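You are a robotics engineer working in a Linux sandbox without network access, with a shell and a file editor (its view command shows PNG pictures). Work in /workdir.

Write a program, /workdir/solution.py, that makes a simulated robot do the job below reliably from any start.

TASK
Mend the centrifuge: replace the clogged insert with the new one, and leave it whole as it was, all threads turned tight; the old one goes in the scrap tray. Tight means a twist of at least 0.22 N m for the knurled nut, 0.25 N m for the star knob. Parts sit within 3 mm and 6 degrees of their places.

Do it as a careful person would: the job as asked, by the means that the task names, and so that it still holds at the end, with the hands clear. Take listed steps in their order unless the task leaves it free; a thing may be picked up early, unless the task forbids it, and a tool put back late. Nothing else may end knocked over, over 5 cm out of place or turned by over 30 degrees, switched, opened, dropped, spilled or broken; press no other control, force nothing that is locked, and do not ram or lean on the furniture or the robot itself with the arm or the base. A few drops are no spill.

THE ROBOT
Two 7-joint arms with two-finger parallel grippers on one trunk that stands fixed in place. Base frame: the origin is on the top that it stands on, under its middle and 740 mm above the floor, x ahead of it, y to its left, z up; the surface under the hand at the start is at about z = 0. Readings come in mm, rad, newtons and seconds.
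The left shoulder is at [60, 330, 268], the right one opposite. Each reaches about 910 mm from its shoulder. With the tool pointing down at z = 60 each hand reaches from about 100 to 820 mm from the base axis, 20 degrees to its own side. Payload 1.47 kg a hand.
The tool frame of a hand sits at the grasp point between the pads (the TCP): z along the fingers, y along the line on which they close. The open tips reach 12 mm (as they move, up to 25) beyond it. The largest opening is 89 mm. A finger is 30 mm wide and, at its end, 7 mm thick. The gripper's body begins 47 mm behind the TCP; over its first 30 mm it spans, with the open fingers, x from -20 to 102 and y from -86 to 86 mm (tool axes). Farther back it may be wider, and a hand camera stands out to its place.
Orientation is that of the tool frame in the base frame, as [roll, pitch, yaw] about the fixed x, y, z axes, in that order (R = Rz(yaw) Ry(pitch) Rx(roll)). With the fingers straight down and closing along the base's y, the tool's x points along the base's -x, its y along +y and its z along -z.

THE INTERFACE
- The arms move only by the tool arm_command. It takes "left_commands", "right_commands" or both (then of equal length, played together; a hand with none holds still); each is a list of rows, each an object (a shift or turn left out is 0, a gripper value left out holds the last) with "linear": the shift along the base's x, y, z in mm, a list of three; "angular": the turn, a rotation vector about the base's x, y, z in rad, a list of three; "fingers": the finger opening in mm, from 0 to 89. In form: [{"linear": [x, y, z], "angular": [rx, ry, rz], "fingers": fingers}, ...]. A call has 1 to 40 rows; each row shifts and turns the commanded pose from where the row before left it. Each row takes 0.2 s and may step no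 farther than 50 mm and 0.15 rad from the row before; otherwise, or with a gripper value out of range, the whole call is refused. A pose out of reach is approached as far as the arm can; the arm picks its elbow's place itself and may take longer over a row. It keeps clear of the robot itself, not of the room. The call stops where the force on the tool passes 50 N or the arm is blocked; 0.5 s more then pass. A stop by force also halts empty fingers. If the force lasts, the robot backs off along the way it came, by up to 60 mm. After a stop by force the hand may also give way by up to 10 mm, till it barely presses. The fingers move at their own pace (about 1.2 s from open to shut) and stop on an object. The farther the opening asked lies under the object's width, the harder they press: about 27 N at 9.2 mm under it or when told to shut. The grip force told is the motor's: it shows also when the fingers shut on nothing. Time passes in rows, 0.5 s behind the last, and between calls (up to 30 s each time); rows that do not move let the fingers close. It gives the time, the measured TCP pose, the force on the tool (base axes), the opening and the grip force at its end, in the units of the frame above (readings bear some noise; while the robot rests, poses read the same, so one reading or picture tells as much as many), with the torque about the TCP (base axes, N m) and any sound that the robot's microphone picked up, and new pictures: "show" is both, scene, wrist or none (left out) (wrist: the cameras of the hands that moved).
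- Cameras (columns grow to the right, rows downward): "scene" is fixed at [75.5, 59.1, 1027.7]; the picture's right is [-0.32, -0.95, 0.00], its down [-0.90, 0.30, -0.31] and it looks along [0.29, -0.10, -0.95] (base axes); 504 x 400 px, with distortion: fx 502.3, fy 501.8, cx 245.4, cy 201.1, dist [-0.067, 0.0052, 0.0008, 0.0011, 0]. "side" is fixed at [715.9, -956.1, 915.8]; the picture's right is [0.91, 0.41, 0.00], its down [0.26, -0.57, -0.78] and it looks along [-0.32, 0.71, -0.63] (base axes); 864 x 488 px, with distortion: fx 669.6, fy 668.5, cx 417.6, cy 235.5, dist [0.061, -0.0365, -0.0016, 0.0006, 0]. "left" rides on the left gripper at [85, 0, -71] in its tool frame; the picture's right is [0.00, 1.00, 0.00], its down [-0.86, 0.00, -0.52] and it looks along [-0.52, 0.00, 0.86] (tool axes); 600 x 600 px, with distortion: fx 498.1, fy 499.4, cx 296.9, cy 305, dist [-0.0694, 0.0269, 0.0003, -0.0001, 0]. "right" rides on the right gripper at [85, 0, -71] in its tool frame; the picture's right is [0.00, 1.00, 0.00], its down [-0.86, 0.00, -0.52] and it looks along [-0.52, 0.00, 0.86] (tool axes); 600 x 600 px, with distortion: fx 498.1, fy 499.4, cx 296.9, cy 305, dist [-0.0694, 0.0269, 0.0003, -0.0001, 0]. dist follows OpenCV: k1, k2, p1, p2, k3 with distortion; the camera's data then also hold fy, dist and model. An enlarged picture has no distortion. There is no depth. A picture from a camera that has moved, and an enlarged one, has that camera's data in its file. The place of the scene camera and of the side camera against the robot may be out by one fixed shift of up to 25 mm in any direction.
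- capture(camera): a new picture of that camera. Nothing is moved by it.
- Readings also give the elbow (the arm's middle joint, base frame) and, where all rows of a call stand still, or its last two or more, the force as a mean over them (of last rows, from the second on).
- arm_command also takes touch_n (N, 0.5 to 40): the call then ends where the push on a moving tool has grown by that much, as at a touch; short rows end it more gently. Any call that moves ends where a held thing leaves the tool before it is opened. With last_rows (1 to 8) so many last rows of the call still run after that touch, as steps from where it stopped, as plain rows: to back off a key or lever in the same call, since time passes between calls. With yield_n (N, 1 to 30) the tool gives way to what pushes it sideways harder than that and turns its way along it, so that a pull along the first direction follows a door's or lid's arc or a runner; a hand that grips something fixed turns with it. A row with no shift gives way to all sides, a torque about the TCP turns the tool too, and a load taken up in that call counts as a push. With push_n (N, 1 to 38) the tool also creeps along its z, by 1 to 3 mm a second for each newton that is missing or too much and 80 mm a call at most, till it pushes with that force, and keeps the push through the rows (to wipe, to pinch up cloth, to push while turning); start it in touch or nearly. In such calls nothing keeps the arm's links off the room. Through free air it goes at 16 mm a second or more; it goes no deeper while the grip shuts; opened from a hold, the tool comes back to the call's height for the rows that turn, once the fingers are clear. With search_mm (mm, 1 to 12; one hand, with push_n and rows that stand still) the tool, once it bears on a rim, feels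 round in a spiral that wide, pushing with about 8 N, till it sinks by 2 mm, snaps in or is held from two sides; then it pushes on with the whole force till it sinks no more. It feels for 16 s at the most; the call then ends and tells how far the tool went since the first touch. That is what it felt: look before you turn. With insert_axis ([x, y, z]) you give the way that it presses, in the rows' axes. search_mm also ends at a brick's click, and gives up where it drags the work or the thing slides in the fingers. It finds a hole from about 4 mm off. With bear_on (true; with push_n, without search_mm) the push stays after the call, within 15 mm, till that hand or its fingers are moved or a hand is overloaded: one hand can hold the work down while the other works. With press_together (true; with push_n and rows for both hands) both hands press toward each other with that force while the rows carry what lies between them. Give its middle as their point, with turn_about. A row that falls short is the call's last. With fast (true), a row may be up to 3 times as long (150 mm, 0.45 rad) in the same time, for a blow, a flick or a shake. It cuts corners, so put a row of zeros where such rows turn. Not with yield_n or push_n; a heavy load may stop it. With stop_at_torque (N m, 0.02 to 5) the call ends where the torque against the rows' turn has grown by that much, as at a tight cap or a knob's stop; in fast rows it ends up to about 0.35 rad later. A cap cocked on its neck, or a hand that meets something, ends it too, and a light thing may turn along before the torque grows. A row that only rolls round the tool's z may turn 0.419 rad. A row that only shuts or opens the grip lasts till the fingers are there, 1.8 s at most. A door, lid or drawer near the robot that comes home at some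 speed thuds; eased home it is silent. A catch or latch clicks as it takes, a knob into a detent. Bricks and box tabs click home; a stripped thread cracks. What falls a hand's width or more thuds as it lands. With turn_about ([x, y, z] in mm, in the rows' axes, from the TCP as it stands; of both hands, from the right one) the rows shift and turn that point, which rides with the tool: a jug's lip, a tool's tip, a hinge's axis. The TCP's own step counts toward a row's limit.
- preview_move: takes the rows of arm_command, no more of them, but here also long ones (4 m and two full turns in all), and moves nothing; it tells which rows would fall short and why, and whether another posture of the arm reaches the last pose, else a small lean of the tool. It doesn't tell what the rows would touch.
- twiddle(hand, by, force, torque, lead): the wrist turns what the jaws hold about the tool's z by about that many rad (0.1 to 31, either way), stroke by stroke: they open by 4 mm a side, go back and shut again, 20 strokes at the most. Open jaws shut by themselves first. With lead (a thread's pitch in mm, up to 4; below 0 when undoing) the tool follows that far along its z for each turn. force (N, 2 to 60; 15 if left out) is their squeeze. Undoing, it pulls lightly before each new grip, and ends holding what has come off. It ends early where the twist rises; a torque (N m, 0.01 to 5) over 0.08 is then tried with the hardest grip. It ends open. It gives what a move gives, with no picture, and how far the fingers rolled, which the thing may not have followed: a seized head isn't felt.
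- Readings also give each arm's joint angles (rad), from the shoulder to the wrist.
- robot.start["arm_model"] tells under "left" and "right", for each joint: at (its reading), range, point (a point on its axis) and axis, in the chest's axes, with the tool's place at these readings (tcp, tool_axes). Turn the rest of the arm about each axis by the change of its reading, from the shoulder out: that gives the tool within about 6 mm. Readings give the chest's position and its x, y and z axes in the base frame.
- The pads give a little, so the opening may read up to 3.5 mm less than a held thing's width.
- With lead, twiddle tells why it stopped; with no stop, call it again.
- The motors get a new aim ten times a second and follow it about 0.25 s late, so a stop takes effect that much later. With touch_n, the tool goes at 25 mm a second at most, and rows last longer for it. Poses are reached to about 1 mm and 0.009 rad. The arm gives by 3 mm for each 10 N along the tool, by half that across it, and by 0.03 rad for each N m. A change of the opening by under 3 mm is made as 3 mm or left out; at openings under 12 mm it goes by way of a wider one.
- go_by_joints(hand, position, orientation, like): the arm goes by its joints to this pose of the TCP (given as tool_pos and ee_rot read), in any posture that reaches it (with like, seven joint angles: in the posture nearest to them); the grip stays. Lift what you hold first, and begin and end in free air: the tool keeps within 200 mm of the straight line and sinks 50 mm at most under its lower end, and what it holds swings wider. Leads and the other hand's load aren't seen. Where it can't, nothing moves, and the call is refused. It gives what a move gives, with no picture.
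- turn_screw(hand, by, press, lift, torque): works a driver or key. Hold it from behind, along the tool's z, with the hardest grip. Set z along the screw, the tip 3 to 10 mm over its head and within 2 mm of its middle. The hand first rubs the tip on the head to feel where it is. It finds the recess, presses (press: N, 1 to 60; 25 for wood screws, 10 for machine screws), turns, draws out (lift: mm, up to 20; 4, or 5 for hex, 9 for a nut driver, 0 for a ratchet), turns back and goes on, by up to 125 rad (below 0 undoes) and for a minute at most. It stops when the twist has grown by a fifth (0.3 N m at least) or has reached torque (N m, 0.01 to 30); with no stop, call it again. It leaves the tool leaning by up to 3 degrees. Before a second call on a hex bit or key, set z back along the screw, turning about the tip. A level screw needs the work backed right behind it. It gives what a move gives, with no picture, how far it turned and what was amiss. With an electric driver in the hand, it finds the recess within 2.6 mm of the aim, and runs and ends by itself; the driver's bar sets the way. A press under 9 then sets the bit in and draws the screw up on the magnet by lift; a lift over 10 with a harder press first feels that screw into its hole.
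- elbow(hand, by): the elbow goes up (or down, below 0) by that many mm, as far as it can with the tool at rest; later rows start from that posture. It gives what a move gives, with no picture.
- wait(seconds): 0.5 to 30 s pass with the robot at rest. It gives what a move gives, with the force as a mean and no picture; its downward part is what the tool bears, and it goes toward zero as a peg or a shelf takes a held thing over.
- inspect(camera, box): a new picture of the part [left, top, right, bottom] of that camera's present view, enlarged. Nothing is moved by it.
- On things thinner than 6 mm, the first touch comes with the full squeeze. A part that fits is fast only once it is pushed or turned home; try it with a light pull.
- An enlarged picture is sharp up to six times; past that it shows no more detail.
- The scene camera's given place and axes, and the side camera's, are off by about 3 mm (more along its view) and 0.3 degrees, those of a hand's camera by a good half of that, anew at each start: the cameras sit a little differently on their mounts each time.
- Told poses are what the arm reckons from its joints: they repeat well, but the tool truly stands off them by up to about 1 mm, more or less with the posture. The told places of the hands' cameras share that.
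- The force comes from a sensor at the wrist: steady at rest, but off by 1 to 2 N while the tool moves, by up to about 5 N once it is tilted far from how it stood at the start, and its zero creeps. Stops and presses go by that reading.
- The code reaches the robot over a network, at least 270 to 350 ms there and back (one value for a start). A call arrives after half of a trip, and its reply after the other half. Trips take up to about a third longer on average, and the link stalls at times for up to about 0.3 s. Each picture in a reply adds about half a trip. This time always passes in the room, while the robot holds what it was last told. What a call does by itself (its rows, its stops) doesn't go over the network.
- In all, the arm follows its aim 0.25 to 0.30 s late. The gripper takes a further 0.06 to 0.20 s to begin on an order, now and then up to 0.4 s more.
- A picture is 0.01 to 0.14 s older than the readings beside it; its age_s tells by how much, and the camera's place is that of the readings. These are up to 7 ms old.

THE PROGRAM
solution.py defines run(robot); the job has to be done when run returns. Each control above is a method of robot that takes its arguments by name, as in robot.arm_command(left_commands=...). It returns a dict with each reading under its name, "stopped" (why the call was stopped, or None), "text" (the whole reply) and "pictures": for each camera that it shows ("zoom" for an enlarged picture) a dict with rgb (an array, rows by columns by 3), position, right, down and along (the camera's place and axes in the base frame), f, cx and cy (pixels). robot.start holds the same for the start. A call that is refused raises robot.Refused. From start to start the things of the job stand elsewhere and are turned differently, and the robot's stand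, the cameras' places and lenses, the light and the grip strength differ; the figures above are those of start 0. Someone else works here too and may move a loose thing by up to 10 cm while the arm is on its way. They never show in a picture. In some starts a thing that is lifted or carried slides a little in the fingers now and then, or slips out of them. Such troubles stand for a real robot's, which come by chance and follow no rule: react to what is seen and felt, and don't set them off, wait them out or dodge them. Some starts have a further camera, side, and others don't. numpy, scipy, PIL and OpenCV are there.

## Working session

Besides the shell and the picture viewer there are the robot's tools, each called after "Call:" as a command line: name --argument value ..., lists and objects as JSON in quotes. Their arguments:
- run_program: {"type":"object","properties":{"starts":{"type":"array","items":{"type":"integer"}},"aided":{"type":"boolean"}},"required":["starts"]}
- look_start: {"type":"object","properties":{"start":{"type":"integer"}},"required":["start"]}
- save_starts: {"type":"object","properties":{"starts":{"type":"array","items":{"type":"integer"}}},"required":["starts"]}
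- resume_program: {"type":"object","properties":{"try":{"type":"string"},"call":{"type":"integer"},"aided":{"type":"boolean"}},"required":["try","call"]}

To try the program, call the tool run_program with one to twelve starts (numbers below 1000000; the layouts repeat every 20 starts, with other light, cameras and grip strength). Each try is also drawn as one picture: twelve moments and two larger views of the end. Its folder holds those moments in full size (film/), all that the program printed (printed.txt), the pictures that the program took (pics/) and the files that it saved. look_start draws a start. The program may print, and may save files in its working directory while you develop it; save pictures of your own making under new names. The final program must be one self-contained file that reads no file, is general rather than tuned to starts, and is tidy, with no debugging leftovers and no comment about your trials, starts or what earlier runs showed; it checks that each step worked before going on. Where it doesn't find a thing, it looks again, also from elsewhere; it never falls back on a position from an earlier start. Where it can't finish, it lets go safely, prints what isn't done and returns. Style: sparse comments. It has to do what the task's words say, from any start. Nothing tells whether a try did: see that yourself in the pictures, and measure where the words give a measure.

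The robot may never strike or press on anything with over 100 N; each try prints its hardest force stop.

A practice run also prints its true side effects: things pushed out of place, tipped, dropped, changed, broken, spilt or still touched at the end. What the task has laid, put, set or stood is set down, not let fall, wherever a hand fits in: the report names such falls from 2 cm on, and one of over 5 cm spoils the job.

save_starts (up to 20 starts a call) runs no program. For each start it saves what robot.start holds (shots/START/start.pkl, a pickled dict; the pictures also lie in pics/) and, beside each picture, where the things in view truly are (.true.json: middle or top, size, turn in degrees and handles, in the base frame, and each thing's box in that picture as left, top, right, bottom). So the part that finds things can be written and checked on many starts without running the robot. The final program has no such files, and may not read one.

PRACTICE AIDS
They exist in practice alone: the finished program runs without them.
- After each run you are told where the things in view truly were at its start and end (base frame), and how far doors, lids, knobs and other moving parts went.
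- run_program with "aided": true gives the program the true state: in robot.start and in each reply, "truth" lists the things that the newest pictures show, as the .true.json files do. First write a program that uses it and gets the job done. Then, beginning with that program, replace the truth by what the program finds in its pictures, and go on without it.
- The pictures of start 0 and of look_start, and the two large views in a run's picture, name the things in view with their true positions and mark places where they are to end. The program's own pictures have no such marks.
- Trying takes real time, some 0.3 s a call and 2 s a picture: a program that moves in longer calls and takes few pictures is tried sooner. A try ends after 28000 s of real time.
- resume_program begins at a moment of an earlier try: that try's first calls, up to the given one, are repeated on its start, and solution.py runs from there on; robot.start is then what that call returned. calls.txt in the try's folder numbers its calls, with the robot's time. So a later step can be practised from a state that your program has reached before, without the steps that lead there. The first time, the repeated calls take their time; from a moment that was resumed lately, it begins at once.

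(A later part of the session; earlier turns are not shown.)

```bash
cd /workdir; cat src/b_arm.py; sed -n 296,322p src/d_job.py; ls; ls dev
```

```text
# ---------------------------------------------------------------- arms

class Mishap(Exception):
    """A step went wrong; it may be tried again after a new look."""


class Swing(Mishap):
    """The held part has turned in the fingers; nothing else has changed."""


class Failure(Exception):
    """The job cannot be carried on."""


def orient(azimuth, tilt=0.0):
    """Tool axes. The camera trails the azimuth; a tilt leans the fingers toward it, camera underneath."""
    return Rotation.from_euler("yz", [-tilt, azimuth], degrees=True).as_matrix() @ np.diag([-1.0, 1.0, -1.0])


def heading(degrees):
    angle = np.radians(degrees)
    return np.stack([np.cos(angle), np.sin(angle), 0 * angle], axis=-1)


def pointing(azimuth, tilt):
    return heading(azimuth) * np.sin(np.radians(tilt)) - UP * np.cos(np.radians(tilt))


def slanted(tilt):
    """Tells whether a tilt leaves the wrist only some of its azimuths."""
    return not -35 < tilt <= 10


def nearest(angle, to, period=360.0):
    return to + (angle - to + period / 2) % period - period / 2


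def gripper_points(opening):
    """Points that fill out the gripper, its camera and the wrist, in tool axes."""
    tip, half = finger_reach(opening), opening / 2
    boxes = [(-15, 15, half + 13, tip - 42, tip), (-20, 20, half + 42, -80, tip - 42), (-36, 36, 45, -150, -80),
             (-58, -30, 25, -120, -83), (33, 85, 20, -120, -90), (69, 108, 24, -98, -82), (85, 98, 24, -80, -67),
             (-48, 48, 48, -300, -150)]
    points = []
    for x0, x1, y, z0, z1 in boxes:
        steps = [np.linspace(a, b, int((b - a) / 12) + 2) for a, b in ((x0, x1), (-y, y), (z0, z1))]
        grid = np.stack(np.meshgrid(*steps), axis=-1).reshape(-1, 3)
        points.append(grid[((grid == grid.min(axis=0)) | (grid == grid.max(axis=0))).any(axis=1)])
    return np.vstack(points)


class Hand:
    TILTS = -58, 45

    def __init__(self, robot, side):
        self.robot, self.side = robot, side
        self.sign = 1 if side == "left" else -1
        self.shoulder = np.array([60.0, 330.0 * self.sign, 268.0])
        self.reading = robot.start
        self.mount = np.zeros(3)
        self.load = self.hold = self.grasp = None
        self.azimuth = self.neutral(self.position) + self.wrist
        self.resync()

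    def read(self, name):
        return np.array(self.reading[f"{self.side}_{name}"], float)

    @property
    def position(self):
        return self.read("tool_pos")

    @property
    def axes(self):
        return Rotation.from_euler("xyz", self.read("ee_rot")).as_matrix()

    @property
    def opening(self):
        return float(self.read("opening"))

    @property
    def wrist(self):
        """The last joint's angle, counted like the azimuth."""
        return self.sign * np.degrees(self.read("joint angles")[6])

    @property
    def carried(self):
        """Where the held part is, by the last look at it."""
        return Pose(self.position + self.axes @ self.hold.foot, self.axes @ self.hold.axes)

    def carry(self, part, pose):
        self.load, self.hold = part, Pose((pose.foot - self.position) @ self.axes, self.axes.T @ pose.axes)

    def load_at(self, tilt):
        """How the held part would lie about the TCP at azimuth zero."""
        axes = orient(0, tilt)
        return Pose(axes @ self.hold.foot, axes @ self.hold.axes)

    def level_load(self):
        """Plans to stand the held part, or let it tip onto its foot; failing that, to lay it on its side."""
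        shape, axis = self.load.shape, self.hold.axes[:, 2]
        tilt = np.degrees(np.arctan2(-axis[0], -axis[2]))
        if abs(tilt - np.clip(tilt, *self.TILTS)) > 0.7 * np.degrees(np.arctan2(shape.radius, shape.height / 2)):
            tilt -= (125 if shape is CONE else 90) * np.sign(tilt)
        grasp = replace(self.grasp, low=0, tilt=float(np.clip(tilt, *self.TILTS)))
        self.grasp = replace(grasp, low=max(-shape.extent(self.load_at(grasp.tilt))[0] - grasp.height, 0))

    def bearing(self, point):
        return np.degrees(np.arctan2(point[..., 1] - self.shoulder[1], point[..., 0] - self.shoulder[0]))

    def neutral(self, point):
        """The azimuth that has the wrist in mid-range."""
        return self.bearing(point) + 180 * self.sign

    def reaches(self, tcp, azimuth, tilt):
        along = pointing(azimuth, tilt)
        way = tcp - 247 * along - self.shoulder
        lengthwise = (way * along).sum(axis=-1)
        across = np.sqrt((way ** 2).sum(axis=-1) - lengthwise ** 2)
        return (np.hypot(across - 76, lengthwise) < 615) & (np.hypot(way[..., 0], way[..., 1]) > 170)

    def forearm(self, tcp, azimuth, tilt):
        """Middles and radii of two discs that hold the forearm's underside when the tool is slanted."""
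        wrist = tcp - 247 * pointing(azimuth, tilt)
        inward = heading(self.bearing(wrist) + 180)
        return [(wrist + back * inward - drop * UP, radius) for back, drop, radius in ((70, 55, 72), (140, 20, 85))]

    def points(self, opening=None):
        """The gripper and its load, in tool axes."""
        points = gripper_points(self.opening if opening is None else opening)
        if self.load:
            shape = self.load.shape
            hull = [r * heading(a) + z * UP for a in range(0, 360, 20) for r in (shape.radius, shape.radius / 2)
                    for z in (0, shape.height / 2, shape.height)]
            points = np.vstack([points, self.hold.place(np.array(hull))])
        return points

    def resync(self):
        axes = self.axes
        self.azimuth = nearest(np.degrees(np.arctan2(-axes[0, 1], axes[1, 1])), self.azimuth)
        self.tilt = np.degrees(np.arctan2(-axes[2, 0], -axes[2, 2]))
        self.aim = axes

    def send(self, rows, **options):
        """Plays rows; tells whether all of them ran."""
        for i in range(0, len(rows), 40):
            self.reading = self.robot.arm_command(**{f"{self.side}_commands": rows[i:i + 40]}, **options)
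            if self.reading["stopped"]:
                break
        done = not self.reading["stopped"]
        if self.load and self.read("gripper_force") < 8:
            self.reading = self.robot.wait(seconds=0.6)
        if self.load and self.opening < self.grasp.width - 6:
            part, self.load = self.load, None
            part.pose = self.carried
            self.azimuth = self.neutral(self.position) + self.wrist
            self.resync()
            raise Mishap(f"the {part.name} slipped out of the fingers")
        return done

    def rows(self, poses, step=45.0, turn=8.0):
        rows, last, aim = [], np.r_[self.position, self.azimuth, self.tilt], self.aim
        for pose in poses:
            way = np.r_[pose] - last
            count = int(max(np.linalg.norm(way[:3]) / step, np.hypot(*way[3:]) / turn)) + 1
            for i in range(1, count + 1):
                axes = orient(*(last + way * i / count)[3:])
                vector = Rotation.from_matrix(axes @ aim.T).as_rotvec()
                rows.append({"linear": (way[:3] / count).tolist(), "angular": vector.tolist()})
                aim = axes
            last = last + way
        return rows

    def can_follow(self, poses, *more):
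        rows = self.rows(poses[:1] + poses[:0:-max(len(poses) // 12, 1)][::-1] + list(more), 400, 60)
        return "every row is in reach" in self.robot.preview_move(**{f"{self.side}_commands": rows})["text"]

    def follow(self, poses, fingers=None, step=45.0):
        """Goes through poses of (position, azimuth, tilt) in free air."""
        rows = self.rows(poses, step)
        if fingers is not None:
            rows[0]["fingers"] = fingers
        done = self.send(rows + [{}])
        goal, self.azimuth, self.tilt = poses[-1]
        self.aim = orient(self.azimuth, self.tilt)
        astray = Rotation.from_matrix(self.axes @ self.aim.T).magnitude()
        if not done or astray > 0.04 or np.linalg.norm(self.position - goal) > 8:
            self.azimuth = self.neutral(self.position) + self.wrist
            self.resync()
            raise Mishap(f"the {self.side} arm did not arrive")

    def go(self, goal, step=45.0):
        self.follow([(goal, self.azimuth, self.tilt)], step=step)

    def settle(self, goal):
        """A fine correction that gives up where it meets something."""
        for slack in (0.6, 0.9):
            way = goal - self.position
            count = int(np.linalg.norm(way) / 5) + 1
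            rows = [{"linear": (way / count).tolist()}] * count + [{}]
            if np.linalg.norm(way) > slack and not self.send(rows, touch_n=5):
                return

    def raise_elbow(self):
        """Slanted grasps leave the elbow swung out, which costs reach."""
        aside = heading(self.bearing(self.position - 247 * self.axes[:, 2]) + 90)
        if abs(aside @ (self.read("elbow") - self.shoulder)) > 60:
            with suppress(self.robot.Refused):
                self.reading = self.robot.elbow(hand=self.side, by=150)

    def unwind(self, limit):
        """Takes the arm back to its plain posture if it has wound round beyond the limit; tells whether it had."""
        if np.abs(self.read("joint angles")[[2, 4]]).max() < limit:
            return False
        self.feel(450, 15)
        bearing = self.bearing(self.position)
        goal = at(self.shoulder + 400 * heading(bearing), 450)
        angles = Rotation.from_matrix(orient(self.neutral(goal))).as_euler("xyz")
        with suppress(self.robot.Refused):
            self.reading = self.robot.go_by_joints(hand=self.side, position=goal.tolist(), orientation=angles.tolist(),
                                                   like=[-self.sign * np.radians(bearing), -0.2, 0, 1.8, 0, 1.6, 0])
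            self.azimuth = self.neutral(goal)
            self.resync()
        return True

    def feel(self, z, force, slow=()):
        """Goes straight to height z unless it touches something; it creeps through the height bands in slow."""
        here, sign = self.position[2], np.sign(z - self.position[2])
        rows = []
        while sign * (z - here) > 0.05:
            ahead = [sign * ((low if sign > 0 else high) - here) for low, high in slow]
            creep = any(low - 0.1 <= here <= high + 0.1 for low, high in slow)
            length = min([1.5 if creep else 20.0, abs(z - here)] + [a for a in ahead if a > 0.1])
            rows.append({"linear": [0, 0, sign * length]})
            here += sign * length
        return self.send(rows, touch_n=force) if rows else True

    def roll(self, degrees, rise=0.0, pace=23.0, **options):
        """Turns about the upright while rising by so much; tells whether it got to the end."""
        if abs(degrees) < 1:
            return True
        count = int(abs(degrees) / pace) + 1
        row = {"linear": [0, 0, rise / count], "angular": [0, 0, np.radians(degrees / count)]}
        start = self.wrist
        try:
            done = self.send([row] * count, **options)
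        except self.robot.Refused:
            if pace <= 8:
                raise
            return self.roll(degrees, rise, 8.0, **options)
        if not done:
            yaw = np.degrees(np.arctan2(-self.axes[0, 1], self.axes[1, 1]))
            degrees = nearest(yaw, self.azimuth + self.wrist - start) - self.azimuth
        self.azimuth += degrees
        self.aim = spin(degrees) @ self.aim
        return done

    def rest(self):
        self.send([{}] * 3)

    def fingers(self, opening):
        self.send([{"fingers": float(opening)}])

    def close_on(self, part, pose):
        self.fingers(0)
        if not -3.5 < self.opening - self.grasp.width < (8 if part.shape is KNOB else 2.5):
            raise Mishap(f"the fingers missed the {part.name}")
        self.carry(part, pose)

    def release(self, opening):
        self.load = None
        self.fingers(opening)

    def look(self):
        picture = self.robot.capture(camera=self.side)["pictures"][self.side]
        return View(picture, self.position, self.axes, self.opening, self.mount)
                    self.search(other)

    # ---- planning

    def plan(self):
        """Keeps room free for the slanted grasps, before anything is put down."""
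        hand, table, slant = self.hand, self.table, self.new.grasp
        stripped = table.relief(self.stack + [self.old])
        for key, foot, relief in ((None, self.old.pose.foot, table.relief(spindle=False)),
                                  (self.old, at(table.tray.foot, TRAY_FLOOR), stripped),
                                  (self.new, self.new.pose.foot, table.relief(self.parts))):
            self.rooms[key] = [slant.room(foot, a) for a in table.azimuths(hand, foot, slant, relief)[:2]]
        for part in [self.new] * (len(self.rooms[self.new]) < 2) + [self.cone]:
            for spot in self.spots(part, [(hand, part.grasp)], stripped)[:1]:
                room = part.grasp.room(spot, table.azimuths(hand, spot, part.grasp, stripped)[0])
                self.rooms[part] = [np.vstack([room, spot + part.shape.radius * heading(np.arange(0, 360, 30))])]

    def spots(self, part, uses, relief):
        """Free places for a part that spare as much of the planned room as can be."""
        for count, space in ((2, 35), (1, 35), (1, 15), (0, 35), (0, 15)):
            needed = [room for key, rooms in self.rooms.items() if key is not part for room in rooms[:count]]
            spots = self.table.free_spots(part, uses, needed, relief, space)
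            if spots:
                return spots
        return []

    # ---- taking and putting
dev
log.txt
pics
runs
shots
solution.py
src
start0
t0.py
build.sh
cam.py
cases.pkl
cases2.pkl
cases2.py
cases3.pkl
cases3.py
e1.py
e2.py
e3.py
ed.py
lib.py
mk.sh
mock.pkl
mock.py
mont.py
nip.py
old
prof.py
puton.py
seg.sh
show.py
state.py
stats.py
t1.py
t10.py
t11.py
t12.py
t13.py
t14.py
t15.py
t16.py
t17.py
t18.py
t19.py
t2.py
t20.py
t21.py
t22.py
t23.py
t24.py
t25.py
t26.py
t27.py
t28.py
t29.py
t3.py
t30.py
t31.py
t32.py
t33.py
t34.py
t35.py
t36.py
t37.py
t38.py
t4.py
t40.py
t41.py
t42.py
t43.py
t44.py
t5.py
t6.py
t7.py
t8.py
t9.py
vt.py
```

```bash
cd /workdir; cat src/z_debug.py src/z_exp3.py; cat dev/build.sh; ls -d */ | head -50; ls tries 2>/dev/null | tail -20
```

```text
# ================= DEBUG
import traceback, time as _time, pickle as _pickle, sys as _sys
_LOG = open("log.txt", "w")
_S = {"t": 0, "n": 0, "truth": {}, "views": []}
def _r(a, k=1): return np.round(np.array(a, float), k).tolist()
def log(*a):
    _LOG.write("%.0f #%d " % (_S["t"], _S["n"]) + " ".join(str(x) for x in a) + "\n"); _LOG.flush()
class _Robot:
    def __init__(s, r): s.r = r; s.start = r.start; s.Refused = r.Refused
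    def __getattr__(s, k):
        f = getattr(s.r, k)
        def call(**kw):
            try: out = f(**kw)
            except s.r.Refused as e:
                log("REFUSED", k, str(e)[:200]); raise
            if _S["t"] > _S.get("cap_t", 2200): raise TimeoutError("debug cap")
            _S["n"] += 1; _S["t"] = out.get("t", _S["t"]); who = "<".join(_sys._getframe(i).f_code.co_name for i in (2, 3, 4))
            if k == "arm_command":
                side = "left" if "left_commands" in kw else "right"
                extra = [l for l in out["text"].split("\n") if not l.startswith(("left", "right", "chest", "t:", "stopped"))]
                log(" ", side[0], who, len(kw[side + "_commands"]), out[side + "_tool_pos"], "q7 %.0f" % np.degrees(out[side + "_joint angles"][6]), *(["q", np.degrees(out[side + "_joint angles"][:5]).round().astype(int).tolist()] if "attempt" in who else []), "F", out[side + "_contact_force"], "Tz", out[side + "_ft_torque"][2],
                    "w", out[side + "_opening"], out[side + "_gripper_force"], (out["stopped"] or "")[:90], extra or "")
            elif k == "go_by_joints": log("  JOINTS", out["stopped"], np.degrees(out[kw["hand"] + "_joint angles"]).round())
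            elif k == "elbow": log("  elbow", out[kw["hand"] + "_elbow"], out[kw["hand"] + "_tool_pos"])
            elif k == "preview_move" and "every row is in reach" not in out["text"]: log("  preview", out["text"][:260].replace("\n", " "))
            elif k == "capture":
                _S["cap"] = _S["n"]
                _S["truth"] = {t["name"]: t for t in out.get("truth", []) if "centre" in t}
            return out
        return call
def _fmt(x):
    if isinstance(x, Part): return x.name
    if isinstance(x, Pose): return "P(%s y%.0f l%.0f s%.2f)" % (_r(x.foot, 2), x.yaw, x.lean, x.support)
    if isinstance(x, Hand): return x.side
    if isinstance(x, Grasp): return "G(%.0f %.1f t%.0f)" % (x.width, x.low, x.tilt)
    if isinstance(x, (float, np.floating)): return "%.1f" % x
    if isinstance(x, np.ndarray) and x.size < 5: return str(_r(x))
    if isinstance(x, (bool, int, str, type(None), np.bool_)): return str(x)
    if isinstance(x, Lathe) or x is TRAY: return next(k for k, v in globals().items() if v is x)
    return "."
def _wrap(owner, name, enter=True):
    f = getattr(owner, name) if owner else globals()[name]
    static = owner and isinstance(owner.__dict__[name], staticmethod)
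    def g(*a, **k):
        args = [_fmt(x) for x in a]
        if enter: log(">", name, *[x for x in args if x != "."])
        try: out = f(*a, **k)
        except (Mishap, Failure) as e:
            log("!", name, e); raise
        if out is not None or not enter: log("<", name, *([] if enter else [x for x in args if x != "."]), "=", _fmt(out))
        return out
    if owner: setattr(owner, name, staticmethod(g) if static else g)
    else: globals()[name] = g
for _n in "survey plan pick_up set_down take_off put_on unscrew start_thread screw_down park scrap shift install recover search stand fetch give_up set_free turn_over make_room".split():
    if hasattr(Job, _n): _wrap(Job, _n)
for _n in "travel find_knob find_tray find_upright find_on_spindle is_threaded examine".split():
    if hasattr(Job, _n): _wrap(Job, _n, False)
_wrap(None, "calibrate", False)
_look = Hand.look
def _look2(self):
    v = _look(self); v.number = _S["cap"]
    _S["views"].append(dict(n=v.number, side=self.side, tcp=v.tcp, tool=v.tool, opening=v.opening, told=v.told, mount=self.mount.copy(), truth=_S["truth"], fits=[]))
    return v
Hand.look = _look2
def _fit_logger(f, held):
    def g(views, shape, pose, *a, **k):
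        out = f(views, shape, pose, *a, **k)
        who = _sys._getframe(1).f_code.co_name
        if who.startswith("sight"):
            log("  ", who, _fmt(shape), _fmt(out), "d", _r(out.foot - pose.foot, 2))
            names = {KNOB: "knob", COVER: "outer", COLLAR: "collar", NUT: "nut", BOWL: "rotor", CONE: "cone", INSERT: "insert"}
            mid = out.place(shape.height / 2 * UP)
            ts = [(np.linalg.norm(np.array(t["centre"]) - mid), n, t) for n, t in _S["truth"].items() if names.get(shape, "?") in n]
            if ts:
                _, n, t = min(ts, key=lambda x: x[0]); log("      truth", n, "err", _r(mid - np.array(t["centre"])))
            _S["views"][-1]["fits"].append((_sys._getframe(2).f_code.co_name, who, _fmt(shape), pose.foot, pose.axes, out.foot, out.axes, out.support))
        return out
    return g
_fallen = match_fallen
def match_fallen(views, shape, spot, reach):
    out = _fallen(views, shape, spot, reach)
    log("   fallen", len(views), _r(spot, 0), _fmt(out), "truth", [(t["centre"], t["tilt"]) for t in _S["truth"].values() if gap(t["centre"], spot) < 40 and "tray" not in t["name"]])
    return out
match, match_held = _fit_logger(match, False), _fit_logger(match_held, True)
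_run = run
def run(robot):
    _init = Job.__init__
    def init(self, r): _init(self, r); _S["job"] = self
    Job.__init__ = init
    try: _run(_Robot(robot))
    except Exception:
        log(traceback.format_exc()); print(traceback.format_exc()[-700:])
    j = _S["job"]
    log("mount", _r(j.hand.mount, 2), "axis", j.table.axis)
    _pickle.dump(dict(views=_S["views"], fixed=j.table.fixed.astype(np.int16), mount=j.hand.mount, axis=j.table.axis), open("dump.pkl", "wb"))
    print("t", _S["t"])


_S["cap_t"] = 1850
_print = print
def print(*a):
    if a[0] == "t": _print(*a)
    log("PRINT", *a)
def _tell(what, part):
    t = _S["truth"].get(part.name)
    log("TELL", what, part.name, "est", _r(part.pose.place(part.shape.height / 2 * UP), 0), "l%.0f s%.2f" % (part.pose.lean, part.pose.support), "true", t and (t["centre"], t["tilt"]))
_todo = []
_follow = Hand.follow
def _follow2(self, poses, fingers=None, step=45.0):
    part = self.load
    if part and part in _todo and len(poses) > 3:
        _todo.remove(part)
        rows = self.rows(poses, step); k = int(_S["rng"].integers(0, len(rows)))
        rows = (rows + [{}] * 3)[:k + 3]; rows[k] = dict(rows[k], fingers=min(self.grasp.width + 25, 89))
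        self.send(rows)
        part.pose = self.carried; self.load = None
        self.azimuth = self.neutral(self.position) + self.wrist; self.resync()
        log("DROP", part.name, _fmt(part.pose))
        raise Mishap("DROP")
    _follow(self, poses, fingers, step)
Hand.follow = _follow2
_sd, _se, _fs = Job.set_down, Job.search, Job.find_on_spindle
def _set_down(self, hand, spots, relief):
    part = hand.load
    _sd(self, hand, spots, relief); _tell("put", part)
def _search(self, part):
    _se(self, part); _tell("found", part)
def _find(self, part):
    out = _fs(self, part); _tell("spindle", replace(part, pose=out)); return out
Job.set_down, Job.search, Job.find_on_spindle = _set_down, _search, _find
def _exp(self):
    self.stow(self.helper); self.persist(self.survey); self.plan()
    rng = _S["rng"] = np.random.default_rng(int(abs(self.table.axis).sum() * 1000))
    _todo.extend([self.stack[k] for k in rng.choice(6, 3, replace=False)] + [self.old, self.new])
    for verb, step, part in self.steps[:8]:
        try: self.persist(step, part); log("DONE", part.name)
        except Failure as e:
            log("FAILED", part.name, e)
            if self.hand.load: self.hand.release(89)
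            if self.helper.load: self.helper.release(89)
            if self.table.on_spindle(part.pose): return
Job.run = _exp
#!/bin/sh
cd /workdir/src
cat a_vision.py b_arm.py c_table.py d_job.py > clean.py
if [ "$1" = clean ]; then cp clean.py ../solution.py; else cat clean.py z_debug.py $1 > ../solution.py; fi
python3 -m pyflakes clean.py 2>/dev/null; python3 -c "import clean"
dev/
pics/
runs/
shots/
src/
start0/
```

```bash
cd /workdir; ls runs | tail -14; d=$(ls -d runs/*029*110*); ls $d; cat $d/printed.txt; grep -n "slipped\|! \|recover\|search\|examine\|pick_up\|shift\|lift_off" $d/log.txt | cut -c1-230 | tail -80
```

```text
028_start98
028_start99
029_start104
029_start105
029_start106
029_start107
029_start108
029_start109
029_start110
029_start111
029_start112
029_start94
029_start98
029_start99
calls.txt
dump.pkl
film
film.png
log.txt
pics
printed.txt
solution.py
the knurled nut slipped out of the fingers; looking again
the rotor cover slipped out of the fingers; looking again
the fingers missed the rotor cover; looking again
the fingers missed the rotor cover; looking again
Stopped: the left arm cannot be put aside. Not done: fit the rotor cover, fit the knurled nut, fit the thrust collar, fit the outer cover, fit the star knob
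t 852.2
88:178 #79   r send<feel<lift_off 1 [370.8, 150.3, 220.2] q7 -142 F [0.0, -0.2, -0.3] Tz 0.0 w 42.4 27.7  
108:212 #94   r send<feel<lift_off 1 [370.4, 149.9, 191.4] q7 5 F [0.4, 0.1, -3.4] Tz 0.0 w 41.2 27.7  
129:244 #110   r send<feel<lift_off 1 [370.2, 150.1, 171.3] q7 6 F [-0.1, 0.4, -0.9] Tz 0.0 w 28.4 27.5  
188:361 #160   r send<feel<lift_off 1 [370.2, 150.0, 173.6] q7 -151 F [0.0, -0.1, -0.7] Tz 0.0 w 36.8 27.8  
197:377 #166 ! set_down the knurled nut slipped out of the fingers
198:377 #166 ! stand the knurled nut slipped out of the fingers
199:377 #166 ! park the knurled nut slipped out of the fingers
200:377 #166 > recover knurled nut
203:381 #168 > search knurled nut
214:397 #180 < examine knurled nut [182.8, 132.9, 6.5] = P([183.24, 131.69, 0.0] y151 l0 s0.99)
229:418 #191   r send<feel<lift_off 1 [369.6, 150.6, 151.1] q7 1 F [0.2, 0.0, -1.8] Tz 0.0 w 35.2 28.4  
251:455 #208   r send<feel<lift_off 1 [372.7, 145.5, 136.2] q7 61 F [0.3, -0.1, -0.7] Tz 0.04 w 29.6 28.1  
273:501 #225   r send<feel<lift_off 1 [371.5, 147.7, 84.3] q7 55 F [-2.1, -1.6, -2.7] Tz 0.01 w 63.2 27.3  
290:526 #237 > pick_up right new insert G(64 11.0 t45)
294:535 #241   r send<feel<pick_up 1 [241.7, 351.0, 99.4] q7 114 F [0.8, 0.1, -0.7] Tz 0.08 w 88.4 0.1  
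296:537 #243   r send<settle<pick_up 2 [240.7, 350.1, 99.7] q7 114 F [0.7, -0.2, -0.6] Tz 0.07 w 88.4 0.0  
297:540 #244   r send<feel<pick_up 4 [240.3, 349.9, 35.2] q7 109 F [1.1, -0.1, -0.3] Tz 0.11 w 88.4 0.0  
299:543 #246   r send<settle<pick_up 2 [240.8, 349.7, 36.1] q7 109 F [0.4, -0.3, -0.4] Tz 0.02 w 88.4 0.1  
302:547 #248 < pick_up = True
328:590 #268 > pick_up right separator cone G(30 12.4 t45)
331:601 #271   r send<feel<pick_up 1 [368.5, -45.5, 66.3] q7 -30 F [0.8, -0.2, -1.2] Tz -0.02 w 54.8 0.1  
333:604 #273   r send<feel<pick_up 2 [368.5, -45.2, 41.2] q7 -27 F [0.5, -0.2, -0.9] Tz -0.01 w 54.8 0.0  
335:606 #275   r send<settle<pick_up 2 [368.3, -45.4, 40.3] q7 -27 F [0.5, 0.0, -1.0] Tz -0.03 w 54.8 0.0  
338:610 #277 < pick_up = True
354:644 #287 > pick_up right rotor cover G(36 78.8 t0)
358:654 #291   r send<feel<pick_up 1 [625.0, -74.1, 139.1] q7 10 F [0.3, 0.1, -0.7] Tz 0.01 w 59.6 0.0  
360:657 #293   r send<feel<pick_up 2 [625.3, -73.8, 102.9] q7 10 F [0.4, -0.8, -0.6] Tz 0.01 w 59.6 0.1  
364:661 #296 < pick_up = True
367:667 #298 ! travel the rotor cover slipped out of the fingers
368:667 #298 ! put_on the rotor cover slipped out of the fingers
369:667 #298 ! install the rotor cover slipped out of the fingers
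370:667 #298 > recover rotor cover
373:670 #300 > search rotor cover
389:692 #313 > shift rotor cover G(36 78.8 t0)
390:692 #313 > pick_up right rotor cover G(36 78.8 t20) 8
393:700 #316   r send<feel<pick_up 1 [395.1, 132.3, 239.3] q7 91 F [0.3, -0.6, -0.3] Tz 0.0 w 53.6 0.0  
395:703 #318   r send<feel<pick_up 2 [394.6, 132.0, 207.2] q7 90 F [0.5, -0.5, -0.2] Tz 0.01 w 53.6 0.1  
397:705 #320   r send<settle<pick_up 2 [395.0, 133.6, 207.1] q7 90 F [0.5, -0.7, -0.3] Tz 0.01 w 53.6 0.0  
398:706 #321   r send<settle<pick_up 2 [395.0, 132.1, 208.1] q7 90 F [0.3, -0.4, -0.4] Tz 0.01 w 53.6 0.2  
400:708 #322 ! pick_up the fingers missed the rotor cover
401:708 #322 ! shift the fingers missed the rotor cover
402:708 #322 ! set_free the fingers missed the rotor cover
403:708 #322 ! fetch the fingers missed the rotor cover
404:708 #322 ! install the fingers missed the rotor cover
405:708 #322 > recover rotor cover
408:712 #324 > search rotor cover
424:735 #337 > shift rotor cover G(36 78.8 t0)
427:744 #339 > pick_up left rotor cover G(36 83.8 t-20) 8
431:758 #343   l send<feel<pick_up 1 [403.2, 154.4, 237.0] q7 -162 F [0.5, 0.5, -0.3] Tz 0.02 w 54.0 0.1  
433:761 #345   l send<settle<pick_up 2 [403.7, 152.1, 237.3] q7 -162 F [0.4, 0.6, -0.1] Tz 0.02 w 54.0 0.0  
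434:762 #346   l send<feel<pick_up 2 [403.6, 152.4, 211.3] q7 -162 F [0.2, 0.4, 0.3] Tz 0.02 w 54.0 0.1  
437:765 #348 ! pick_up the fingers missed the rotor cover
438:765 #348 ! shift the fingers missed the rotor cover
439:765 #348 ! set_free the fingers missed the rotor cover
440:765 #348 ! fetch the fingers missed the rotor cover
441:765 #348 ! install the fingers missed the rotor cover
442:765 #348 > recover rotor cover
448:777 #353 > search rotor cover
463:803 #365 > shift rotor cover G(36 78.8 t0)
466:811 #367 > pick_up left rotor cover G(36 78.8 t-20) 8
469:818 #370   l send<feel<pick_up 1 [397.1, 164.3, 239.2] q7 -141 F [0.6, 0.3, 0.0] Tz -0.01 w 53.6 0.0  
471:820 #372   l send<settle<pick_up 2 [400.5, 162.8, 239.1] q7 -141 F [0.4, 0.3, 0.0] Tz 0.0 w 53.6 0.0  
472:823 #373   l send<feel<pick_up 2 [400.1, 163.2, 204.8] q7 -142 F [0.6, 0.2, 0.1] Tz 0.0 w 53.6 0.0  
474:825 #375   l send<settle<pick_up 2 [399.0, 163.1, 206.9] q7 -142 F [0.7, 0.1, 0.0] Tz -0.02 w 53.6 0.0  
476:828 #377   r send<feel<lift_off 1 [449.5, -511.3, 431.7] q7 0 F [0.3, 0.0, -1.3] Tz 0.0 w 88.4 0.1  
479:829 #379 < pick_up = True
496:845 #392 ! shift the left arm cannot be put aside
497:845 #392 ! set_free the left arm cannot be put aside
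498:845 #392 ! fetch the left arm cannot be put aside
499:845 #392 ! install the left arm cannot be put aside
```

```bash
cd /workdir; d=$(ls -d runs/029_start110); sed -n 360,505p $d/log.txt | cut -c1-260
```

```text
657 #293   r send<feel<pick_up 2 [625.3, -73.8, 102.9] q7 10 F [0.4, -0.8, -0.6] Tz 0.01 w 59.6 0.1  
657 #294    sight BOWL P([625.15, -74.25, 0.0] y-63 l0 s0.75) d [-0.24, 0.14, 0.0]
660 #295   r send<fingers<close_on 1 [625.5, -73.9, 103.3] q7 10 F [0.5, -0.8, -0.5] Tz 0.01 w 35.2 28.2  
661 #296   r send<follow<go 4 [625.4, -73.7, 123.6] q7 10 F [0.6, -0.7, -1.9] Tz 0.01 w 35.2 28.0  
661 #296 < pick_up = True
661 #296 > put_on rotor cover
667 #298   r send<follow<attempt 20 [369.6, 149.5, 307.1] q7 9 q [27, 23, 40, 80, -15] F [0.2, -0.2, -0.8] Tz 0.01 w 0.0 22.7 stopped in row 20 (right hand): the held thing left the tool; the commanded pose is now th 
667 #298 ! travel the rotor cover slipped out of the fingers
667 #298 ! put_on the rotor cover slipped out of the fingers
667 #298 ! install the rotor cover slipped out of the fingers
667 #298 > recover rotor cover
668 #299   r send<fingers<back_off 1 [369.7, 149.6, 307.2] q7 9 F [0.4, -0.3, -0.7] Tz 0.0 w 59.6 0.1  
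670 #300   r send<feel<back_off 2 [369.8, 149.4, 331.9] q7 9 F [0.2, -0.5, -0.1] Tz 0.0 w 59.6 0.0  
670 #300 > search rotor cover
673 #302   r send<follow<attempt 8 [370.5, 150.6, 244.9] q7 53 q [31, 22, 32, 89, -12] F [0.3, -0.4, -0.3] Tz 0.0 w 88.4 0.0  
673 #302 < travel right 0.0 = True
675 #303   r send<rest<find_on_spindle 3 [370.4, 150.7, 245.1] q7 53 F [0.3, -0.2, -0.4] Tz 0.0 w 88.4 0.0  
679 #306   r send<follow<attempt 14 [370.0, 151.0, 245.4] q7 -33 q [21, 25, 45, 89, -19] F [0.4, -0.2, -0.6] Tz 0.01 w 88.4 0.0  
681 #307   elbow [183.1, -232.0, 521.0] [370.2, 150.8, 245.4]
681 #307 < travel right 0.0 = True
682 #308   r send<rest<find_on_spindle 3 [370.4, 150.8, 245.3] q7 -36 F [0.4, -0.5, -0.5] Tz 0.0 w 88.4 0.1  
682 #309 < find_on_spindle rotor cover = P([359.14, 165.91, 115.79] y-46 l36 s0.59)
690 #311   r send<follow<attempt 10 [340.2, 134.9, 419.5] q7 -8 q [17, -13, 37, 108, 12] F [0.5, -0.7, -0.8] Tz 0.06 w 88.4 0.0  
690 #311 < travel right -31.0 = True
692 #312   r send<rest<overlook 3 [340.3, 135.0, 419.3] q7 -8 F [0.6, -0.6, -0.5] Tz 0.06 w 88.4 0.0  
692 #313 < find_tray = None
692 #313 > install rotor cover
692 #313 > fetch rotor cover G(36 78.8 t0)
692 #313 > set_free rotor cover G(36 78.8 t0)
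692 #313 > shift rotor cover G(36 78.8 t0)
692 #313 > pick_up right rotor cover G(36 78.8 t20) 8
699 #315   r send<follow<attempt 19 [395.1, 132.2, 239.3] q7 91 q [17, 22, 35, 94, 8] F [0.2, -0.5, -0.6] Tz 0.0 w 53.6 0.1  
699 #315 < travel right 20 31.6 54 = True
700 #316   r send<feel<pick_up 1 [395.1, 132.3, 239.3] q7 91 F [0.3, -0.6, -0.3] Tz 0.0 w 53.6 0.0  
700 #317    sight BOWL P([359.62, 160.61, 113.39] y-46 l33 s0.82) d [0.48, -5.3, -2.39]
703 #318   r send<feel<pick_up 2 [394.6, 132.0, 207.2] q7 90 F [0.5, -0.5, -0.2] Tz 0.01 w 53.6 0.1  
703 #319    sight BOWL P([360.43, 159.07, 112.06] y-46 l31 s0.82) d [0.81, -1.53, -1.33]
705 #320   r send<settle<pick_up 2 [395.0, 133.6, 207.1] q7 90 F [0.5, -0.7, -0.3] Tz 0.01 w 53.6 0.0  
706 #321   r send<settle<pick_up 2 [395.0, 132.1, 208.1] q7 90 F [0.3, -0.4, -0.4] Tz 0.01 w 53.6 0.2  
708 #322   r send<fingers<close_on 1 [398.0, 131.6, 211.9] q7 90 F [0.6, -0.4, 0.3] Tz -0.01 w 0.0 19.7 stopped in row 1 (right hand): the held thing left the tool; the commanded pose is now the 
708 #322 ! pick_up the fingers missed the rotor cover
708 #322 ! shift the fingers missed the rotor cover
708 #322 ! set_free the fingers missed the rotor cover
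708 #322 ! fetch the fingers missed the rotor cover
708 #322 ! install the fingers missed the rotor cover
708 #322 > recover rotor cover
710 #323   r send<fingers<back_off 1 [397.9, 131.7, 211.9] q7 90 F [0.4, -0.5, -0.3] Tz 0.01 w 53.6 0.0  
712 #324   r send<feel<back_off 2 [397.7, 131.4, 236.8] q7 90 F [0.3, -0.6, -0.4] Tz -0.01 w 53.6 0.1  
712 #324 > search rotor cover
715 #326   r send<follow<attempt 10 [370.2, 151.1, 245.1] q7 55 q [25, 23, 39, 89, -15] F [0.4, -0.6, -0.4] Tz 0.0 w 88.4 0.2  
715 #326 < travel right 0.0 = True
717 #327   r send<rest<find_on_spindle 3 [370.4, 151.1, 245.1] q7 55 F [0.1, -0.6, -0.4] Tz 0.01 w 88.4 0.0  
722 #330   r send<follow<attempt 14 [370.6, 149.7, 245.4] q7 -30 q [15, 29, 54, 88, -23] F [0.6, -0.5, -0.8] Tz 0.01 w 88.4 0.1  
723 #331   elbow [169.9, -223.9, 523.1] [370.5, 149.7, 245.2]
723 #331 < travel right 0.0 = True
725 #332   r send<rest<find_on_spindle 3 [370.6, 149.6, 245.0] q7 -39 F [0.7, -0.4, -0.5] Tz 0.01 w 88.4 0.0  
725 #333 < find_on_spindle rotor cover = P([350.66, 157.41, 114.2] y-0 l36 s0.62)
734 #335   r send<follow<attempt 10 [331.7, 126.5, 420.6] q7 -7 q [28, -14, 27, 111, 11] F [0.5, -0.6, -1.0] Tz 0.07 w 88.4 0.0  
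734 #335 < travel right -31.0 = True
735 #336   r send<rest<overlook 3 [331.7, 126.6, 420.5] q7 -7 F [0.6, -0.5, -0.9] Tz 0.07 w 88.4 0.1  
735 #337 < find_tray = None
735 #337 > install rotor cover
735 #337 > fetch rotor cover G(36 78.8 t0)
735 #337 > set_free rotor cover G(36 78.8 t0)
735 #337 > shift rotor cover G(36 78.8 t0)
744 #339   r send<follow<attempt 26 [449.7, -512.1, 420.7] q7 1 q [-11, -7, -13, 92, -1] F [0.5, -0.5, -0.6] Tz 0.0 w 88.4 0.1  
744 #339 < travel right 0.0 = True
744 #339 > pick_up left rotor cover G(36 83.8 t-20) 8
754 #341   l send<follow<attempt 40 [457.1, 319.2, 296.2] q7 -94 q [-21, -18, 12, 124, 19] F [0.3, 0.1, 0.1] Tz -0.03 w 54.0 0.1  
758 #342   l send<follow<attempt 15 [403.3, 154.3, 241.8] q7 -162 q [0, -1, 22, 114, 7] F [0.6, 0.7, 0.0] Tz 0.04 w 54.0 0.2  
758 #342 < travel left -20 27.6 54 = True
758 #343   l send<feel<pick_up 1 [403.2, 154.4, 237.0] q7 -162 F [0.5, 0.5, -0.3] Tz 0.02 w 54.0 0.1  
758 #344    sight BOWL P([354.76, 153.87, 113.97] y-1 l33 s0.84) d [4.1, -3.55, -0.23]
761 #345   l send<settle<pick_up 2 [403.7, 152.1, 237.3] q7 -162 F [0.4, 0.6, -0.1] Tz 0.02 w 54.0 0.0  
762 #346   l send<feel<pick_up 2 [403.6, 152.4, 211.3] q7 -162 F [0.2, 0.4, 0.3] Tz 0.02 w 54.0 0.1  
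762 #347    sight BOWL P([356.11, 153.06, 112.43] y-1 l32 s0.92) d [1.35, -0.81, -1.54]
765 #348   l send<fingers<close_on 1 [403.7, 152.2, 212.5] q7 -162 F [0.5, -0.2, 2.8] Tz 0.03 w 0.0 16.7  
765 #348 ! pick_up the fingers missed the rotor cover
765 #348 ! shift the fingers missed the rotor cover
765 #348 ! set_free the fingers missed the rotor cover
765 #348 ! fetch the fingers missed the rotor cover
765 #348 ! install the fingers missed the rotor cover
765 #348 > recover rotor cover
767 #349   r send<fingers<back_off 1 [450.1, -511.6, 420.6] q7 1 F [0.7, -0.7, -0.8] Tz 0.01 w 53.6 0.1  
769 #350   l send<fingers<back_off 1 [403.6, 152.3, 211.9] q7 -162 F [0.6, 0.5, -0.1] Tz 0.03 w 53.6 0.1  
771 #351   l send<feel<back_off 2 [403.2, 152.3, 236.8] q7 -162 F [0.6, 0.4, -0.1] Tz 0.02 w 53.6 0.1  
777 #353   l send<follow<attempt 26 [207.0, 733.6, 419.7] q7 -138 q [-47, -7, -21, 92, -3] F [0.0, 0.5, 0.2] Tz -0.02 w 53.6 0.2  
777 #353 < travel left 0.0 = True
777 #353 > search rotor cover
785 #355   r send<follow<attempt 27 [370.1, 150.9, 245.8] q7 51 q [37, 21, 25, 89, -8] F [0.1, -0.3, -0.6] Tz 0.01 w 88.4 0.0  
785 #355 < travel right 0.0 = True
786 #356   r send<rest<find_on_spindle 3 [370.4, 150.4, 245.7] q7 51 F [-0.1, -0.3, -0.8] Tz 0.01 w 88.4 0.0  
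791 #359   r send<follow<attempt 14 [370.3, 150.1, 244.3] q7 -36 q [27, 23, 37, 89, -14] F [0.4, 0.3, -0.8] Tz 0.01 w 88.4 0.1  
791 #359 < travel right 0.0 = True
792 #360   r send<rest<find_on_spindle 3 [370.4, 150.1, 244.4] q7 -36 F [0.4, 0.3, -0.7] Tz 0.01 w 88.4 0.1  
792 #361 < find_on_spindle rotor cover = P([353.71, 141.76, 115.26] y30 l36 s0.67)
801 #363   r send<follow<attempt 10 [334.7, 111.0, 419.8] q7 -12 q [17, -18, 35, 112, 17] F [0.4, -0.5, -1.1] Tz 0.06 w 88.4 0.1  
801 #363 < travel right -31.0 = True
803 #364   r send<rest<overlook 3 [334.7, 111.1, 419.6] q7 -12 F [0.3, -0.3, -1.0] Tz 0.05 w 88.4 0.0  
803 #365 < find_tray = None
803 #365 > install rotor cover
803 #365 > fetch rotor cover G(36 78.8 t0)
803 #365 > set_free rotor cover G(36 78.8 t0)
803 #365 > shift rotor cover G(36 78.8 t0)
811 #367   r send<follow<attempt 26 [449.6, -511.1, 420.0] q7 0 q [-20, -7, -5, 93, 0] F [0.4, -0.7, -1.3] Tz 0.01 w 88.4 0.0  
811 #367 < travel right 0.0 = True
811 #367 > pick_up left rotor cover G(36 78.8 t-20) 8
817 #369   l send<follow<attempt 26 [397.1, 164.2, 237.1] q7 -141 q [-2, -8, 18, 122, 16] F [0.6, 0.3, 0.2] Tz -0.02 w 53.6 0.0  
817 #369 < travel left -20 31.6 54 = True
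818 #370   l send<feel<pick_up 1 [397.1, 164.3, 239.2] q7 -141 F [0.6, 0.3, 0.0] Tz -0.01 w 53.6 0.0  
818 #371    sight BOWL P([359.75, 140.5, 111.31] y30 l34 s0.90) d [6.04, -1.26, -3.95]
820 #372   l send<settle<pick_up 2 [400.5, 162.8, 239.1] q7 -141 F [0.4, 0.3, 0.0] Tz 0.0 w 53.6 0.0  
823 #373   l send<feel<pick_up 2 [400.1, 163.2, 204.8] q7 -142 F [0.6, 0.2, 0.1] Tz 0.0 w 53.6 0.0  
823 #374    sight BOWL P([360.26, 141.29, 112.35] y30 l32 s0.90) d [0.51, 0.79, 1.04]
825 #375   l send<settle<pick_up 2 [399.0, 163.1, 206.9] q7 -142 F [0.7, 0.1, 0.0] Tz -0.02 w 53.6 0.0  
827 #376   l send<fingers<close_on 1 [399.1, 163.1, 206.9] q7 -142 F [0.9, 0.5, 0.3] Tz -0.03 w 35.6 28.1  
828 #377   r send<feel<lift_off 1 [449.5, -511.3, 431.7] q7 0 F [0.3, 0.0, -1.3] Tz 0.0 w 88.4 0.1  
829 #378   r send<follow<go 2 [449.6, -511.3, 431.6] q7 0 F [0.2, 0.1, -1.3] Tz 0.0 w 88.4 0.1  
829 #379    sight_load BOWL P([360.48, 140.53, 112.53] y30 l32 s0.82) d [0.23, -0.75, 0.18]
829 #379 < pick_up = True
829 #379 > stand left G(36 78.8 t0)
829 #379 > set_down left
837 #381   l send<follow<attempt 27 [575.1, -1.6, 134.7] q7 -31 q [20, 43, 24, 73, -24] F [-0.4, 1.0, -1.3] Tz -0.01 w 35.6 28.4  
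837 #381 < travel left 11.7 30 = True
837 #382    sight_load BOWL P([574.86, 11.71, 31.57] y105 l1 s0.83) d [-0.13, 0.87, 0.55]
841 #383   l send<feel<set_down 12 [575.3, -1.1, 103.6] q7 -30 F [-0.3, 1.2, 0.9] Tz -0.01 w 35.6 27.9 stopped in row 10 (left hand): the force on the tool changed by as much as was asked; the  
843 #384   l send<fingers<release 1 [575.3, -1.2, 103.6] q7 -30 F [-0.2, 1.0, 0.4] Tz -0.01 w 53.6 0.2  
843 #385    sight BOWL P([574.07, 10.57, -0.11] y105 l0 s0.89) d [-1.03, -1.44, -0.11]
845 #386   l send<follow<go 3 [574.7, -1.2, 124.3] q7 -30 F [-0.4, 0.9, 0.0] Tz -0.01 w 53.6 0.2  
845 #387   preview left hand would fall short: row 1, 2 (row 1: the arm is stretched; short by 11.0 mm and 0.0 rad; another posture of the arm reaches the last pose)
845 #388   preview left hand would fall short: row 1, 2 (row 1: the arm is stretched; short by 11.0 mm and 0.0 rad; another posture of the arm reaches the last pose)
845 #389   preview left hand would fall short: row 1, 2 (row 1: the arm is stretched; short by 10.0 mm and 0.0 rad; another posture of the arm reaches the last pose)
845 #390   preview left hand would fall short: row 1, 2 (row 1: the arm is stretched; short by 11.0 mm and 0.0 rad; another posture of the arm reaches the last pose)
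845 #391   preview left hand would fall short: row 1, 2 (row 1: the arm is stretched; short by 11.0 mm and 0.0 rad; another posture of the arm reaches the last pose)
845 #392   preview left hand would fall short: row 1, 2 (row 1: the arm is stretched; short by 11.0 mm and 0.0 rad; another posture of the arm reaches the last pose)
845 #392 < travel left 0.0 = False
845 #392 ! shift the left arm cannot be put aside
845 #392 ! set_free the left arm cannot be put aside
845 #392 ! fetch the left arm cannot be put aside
845 #392 ! install the left arm cannot be put aside
845 #392 > give_up
849 #393   r send<fingers<back_off 1 [449.6, -511.3, 431.6] q7 0 F [0.4, 0.1, -1.1] Tz 0.01 w 53.6 0.1  
850 #394   l send<fingers<back_off 1 [574.8, -1.2, 124.1] q7 -30 F [-0.4, 0.9, 0.0] Tz -0.02 w 53.6 0.1  
852 #395   l send<feel<back_off 2 [574.9, -1.1, 149.6] q7 -31 F [-0.3, 1.1, 0.3] Tz -0.01 w 53.6 0.1  
852 #396   preview left hand would fall short: row 1, 2 (row 1: the arm is stretched; short by 10.0 mm and 0.0 rad; another posture of the arm reaches the last pose)
852 #397   preview left hand would fall short: row 1, 2 (row 1: the arm is stretched; short by 12.0 mm and 0.0 rad; another posture of the arm reaches the last pose)
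```

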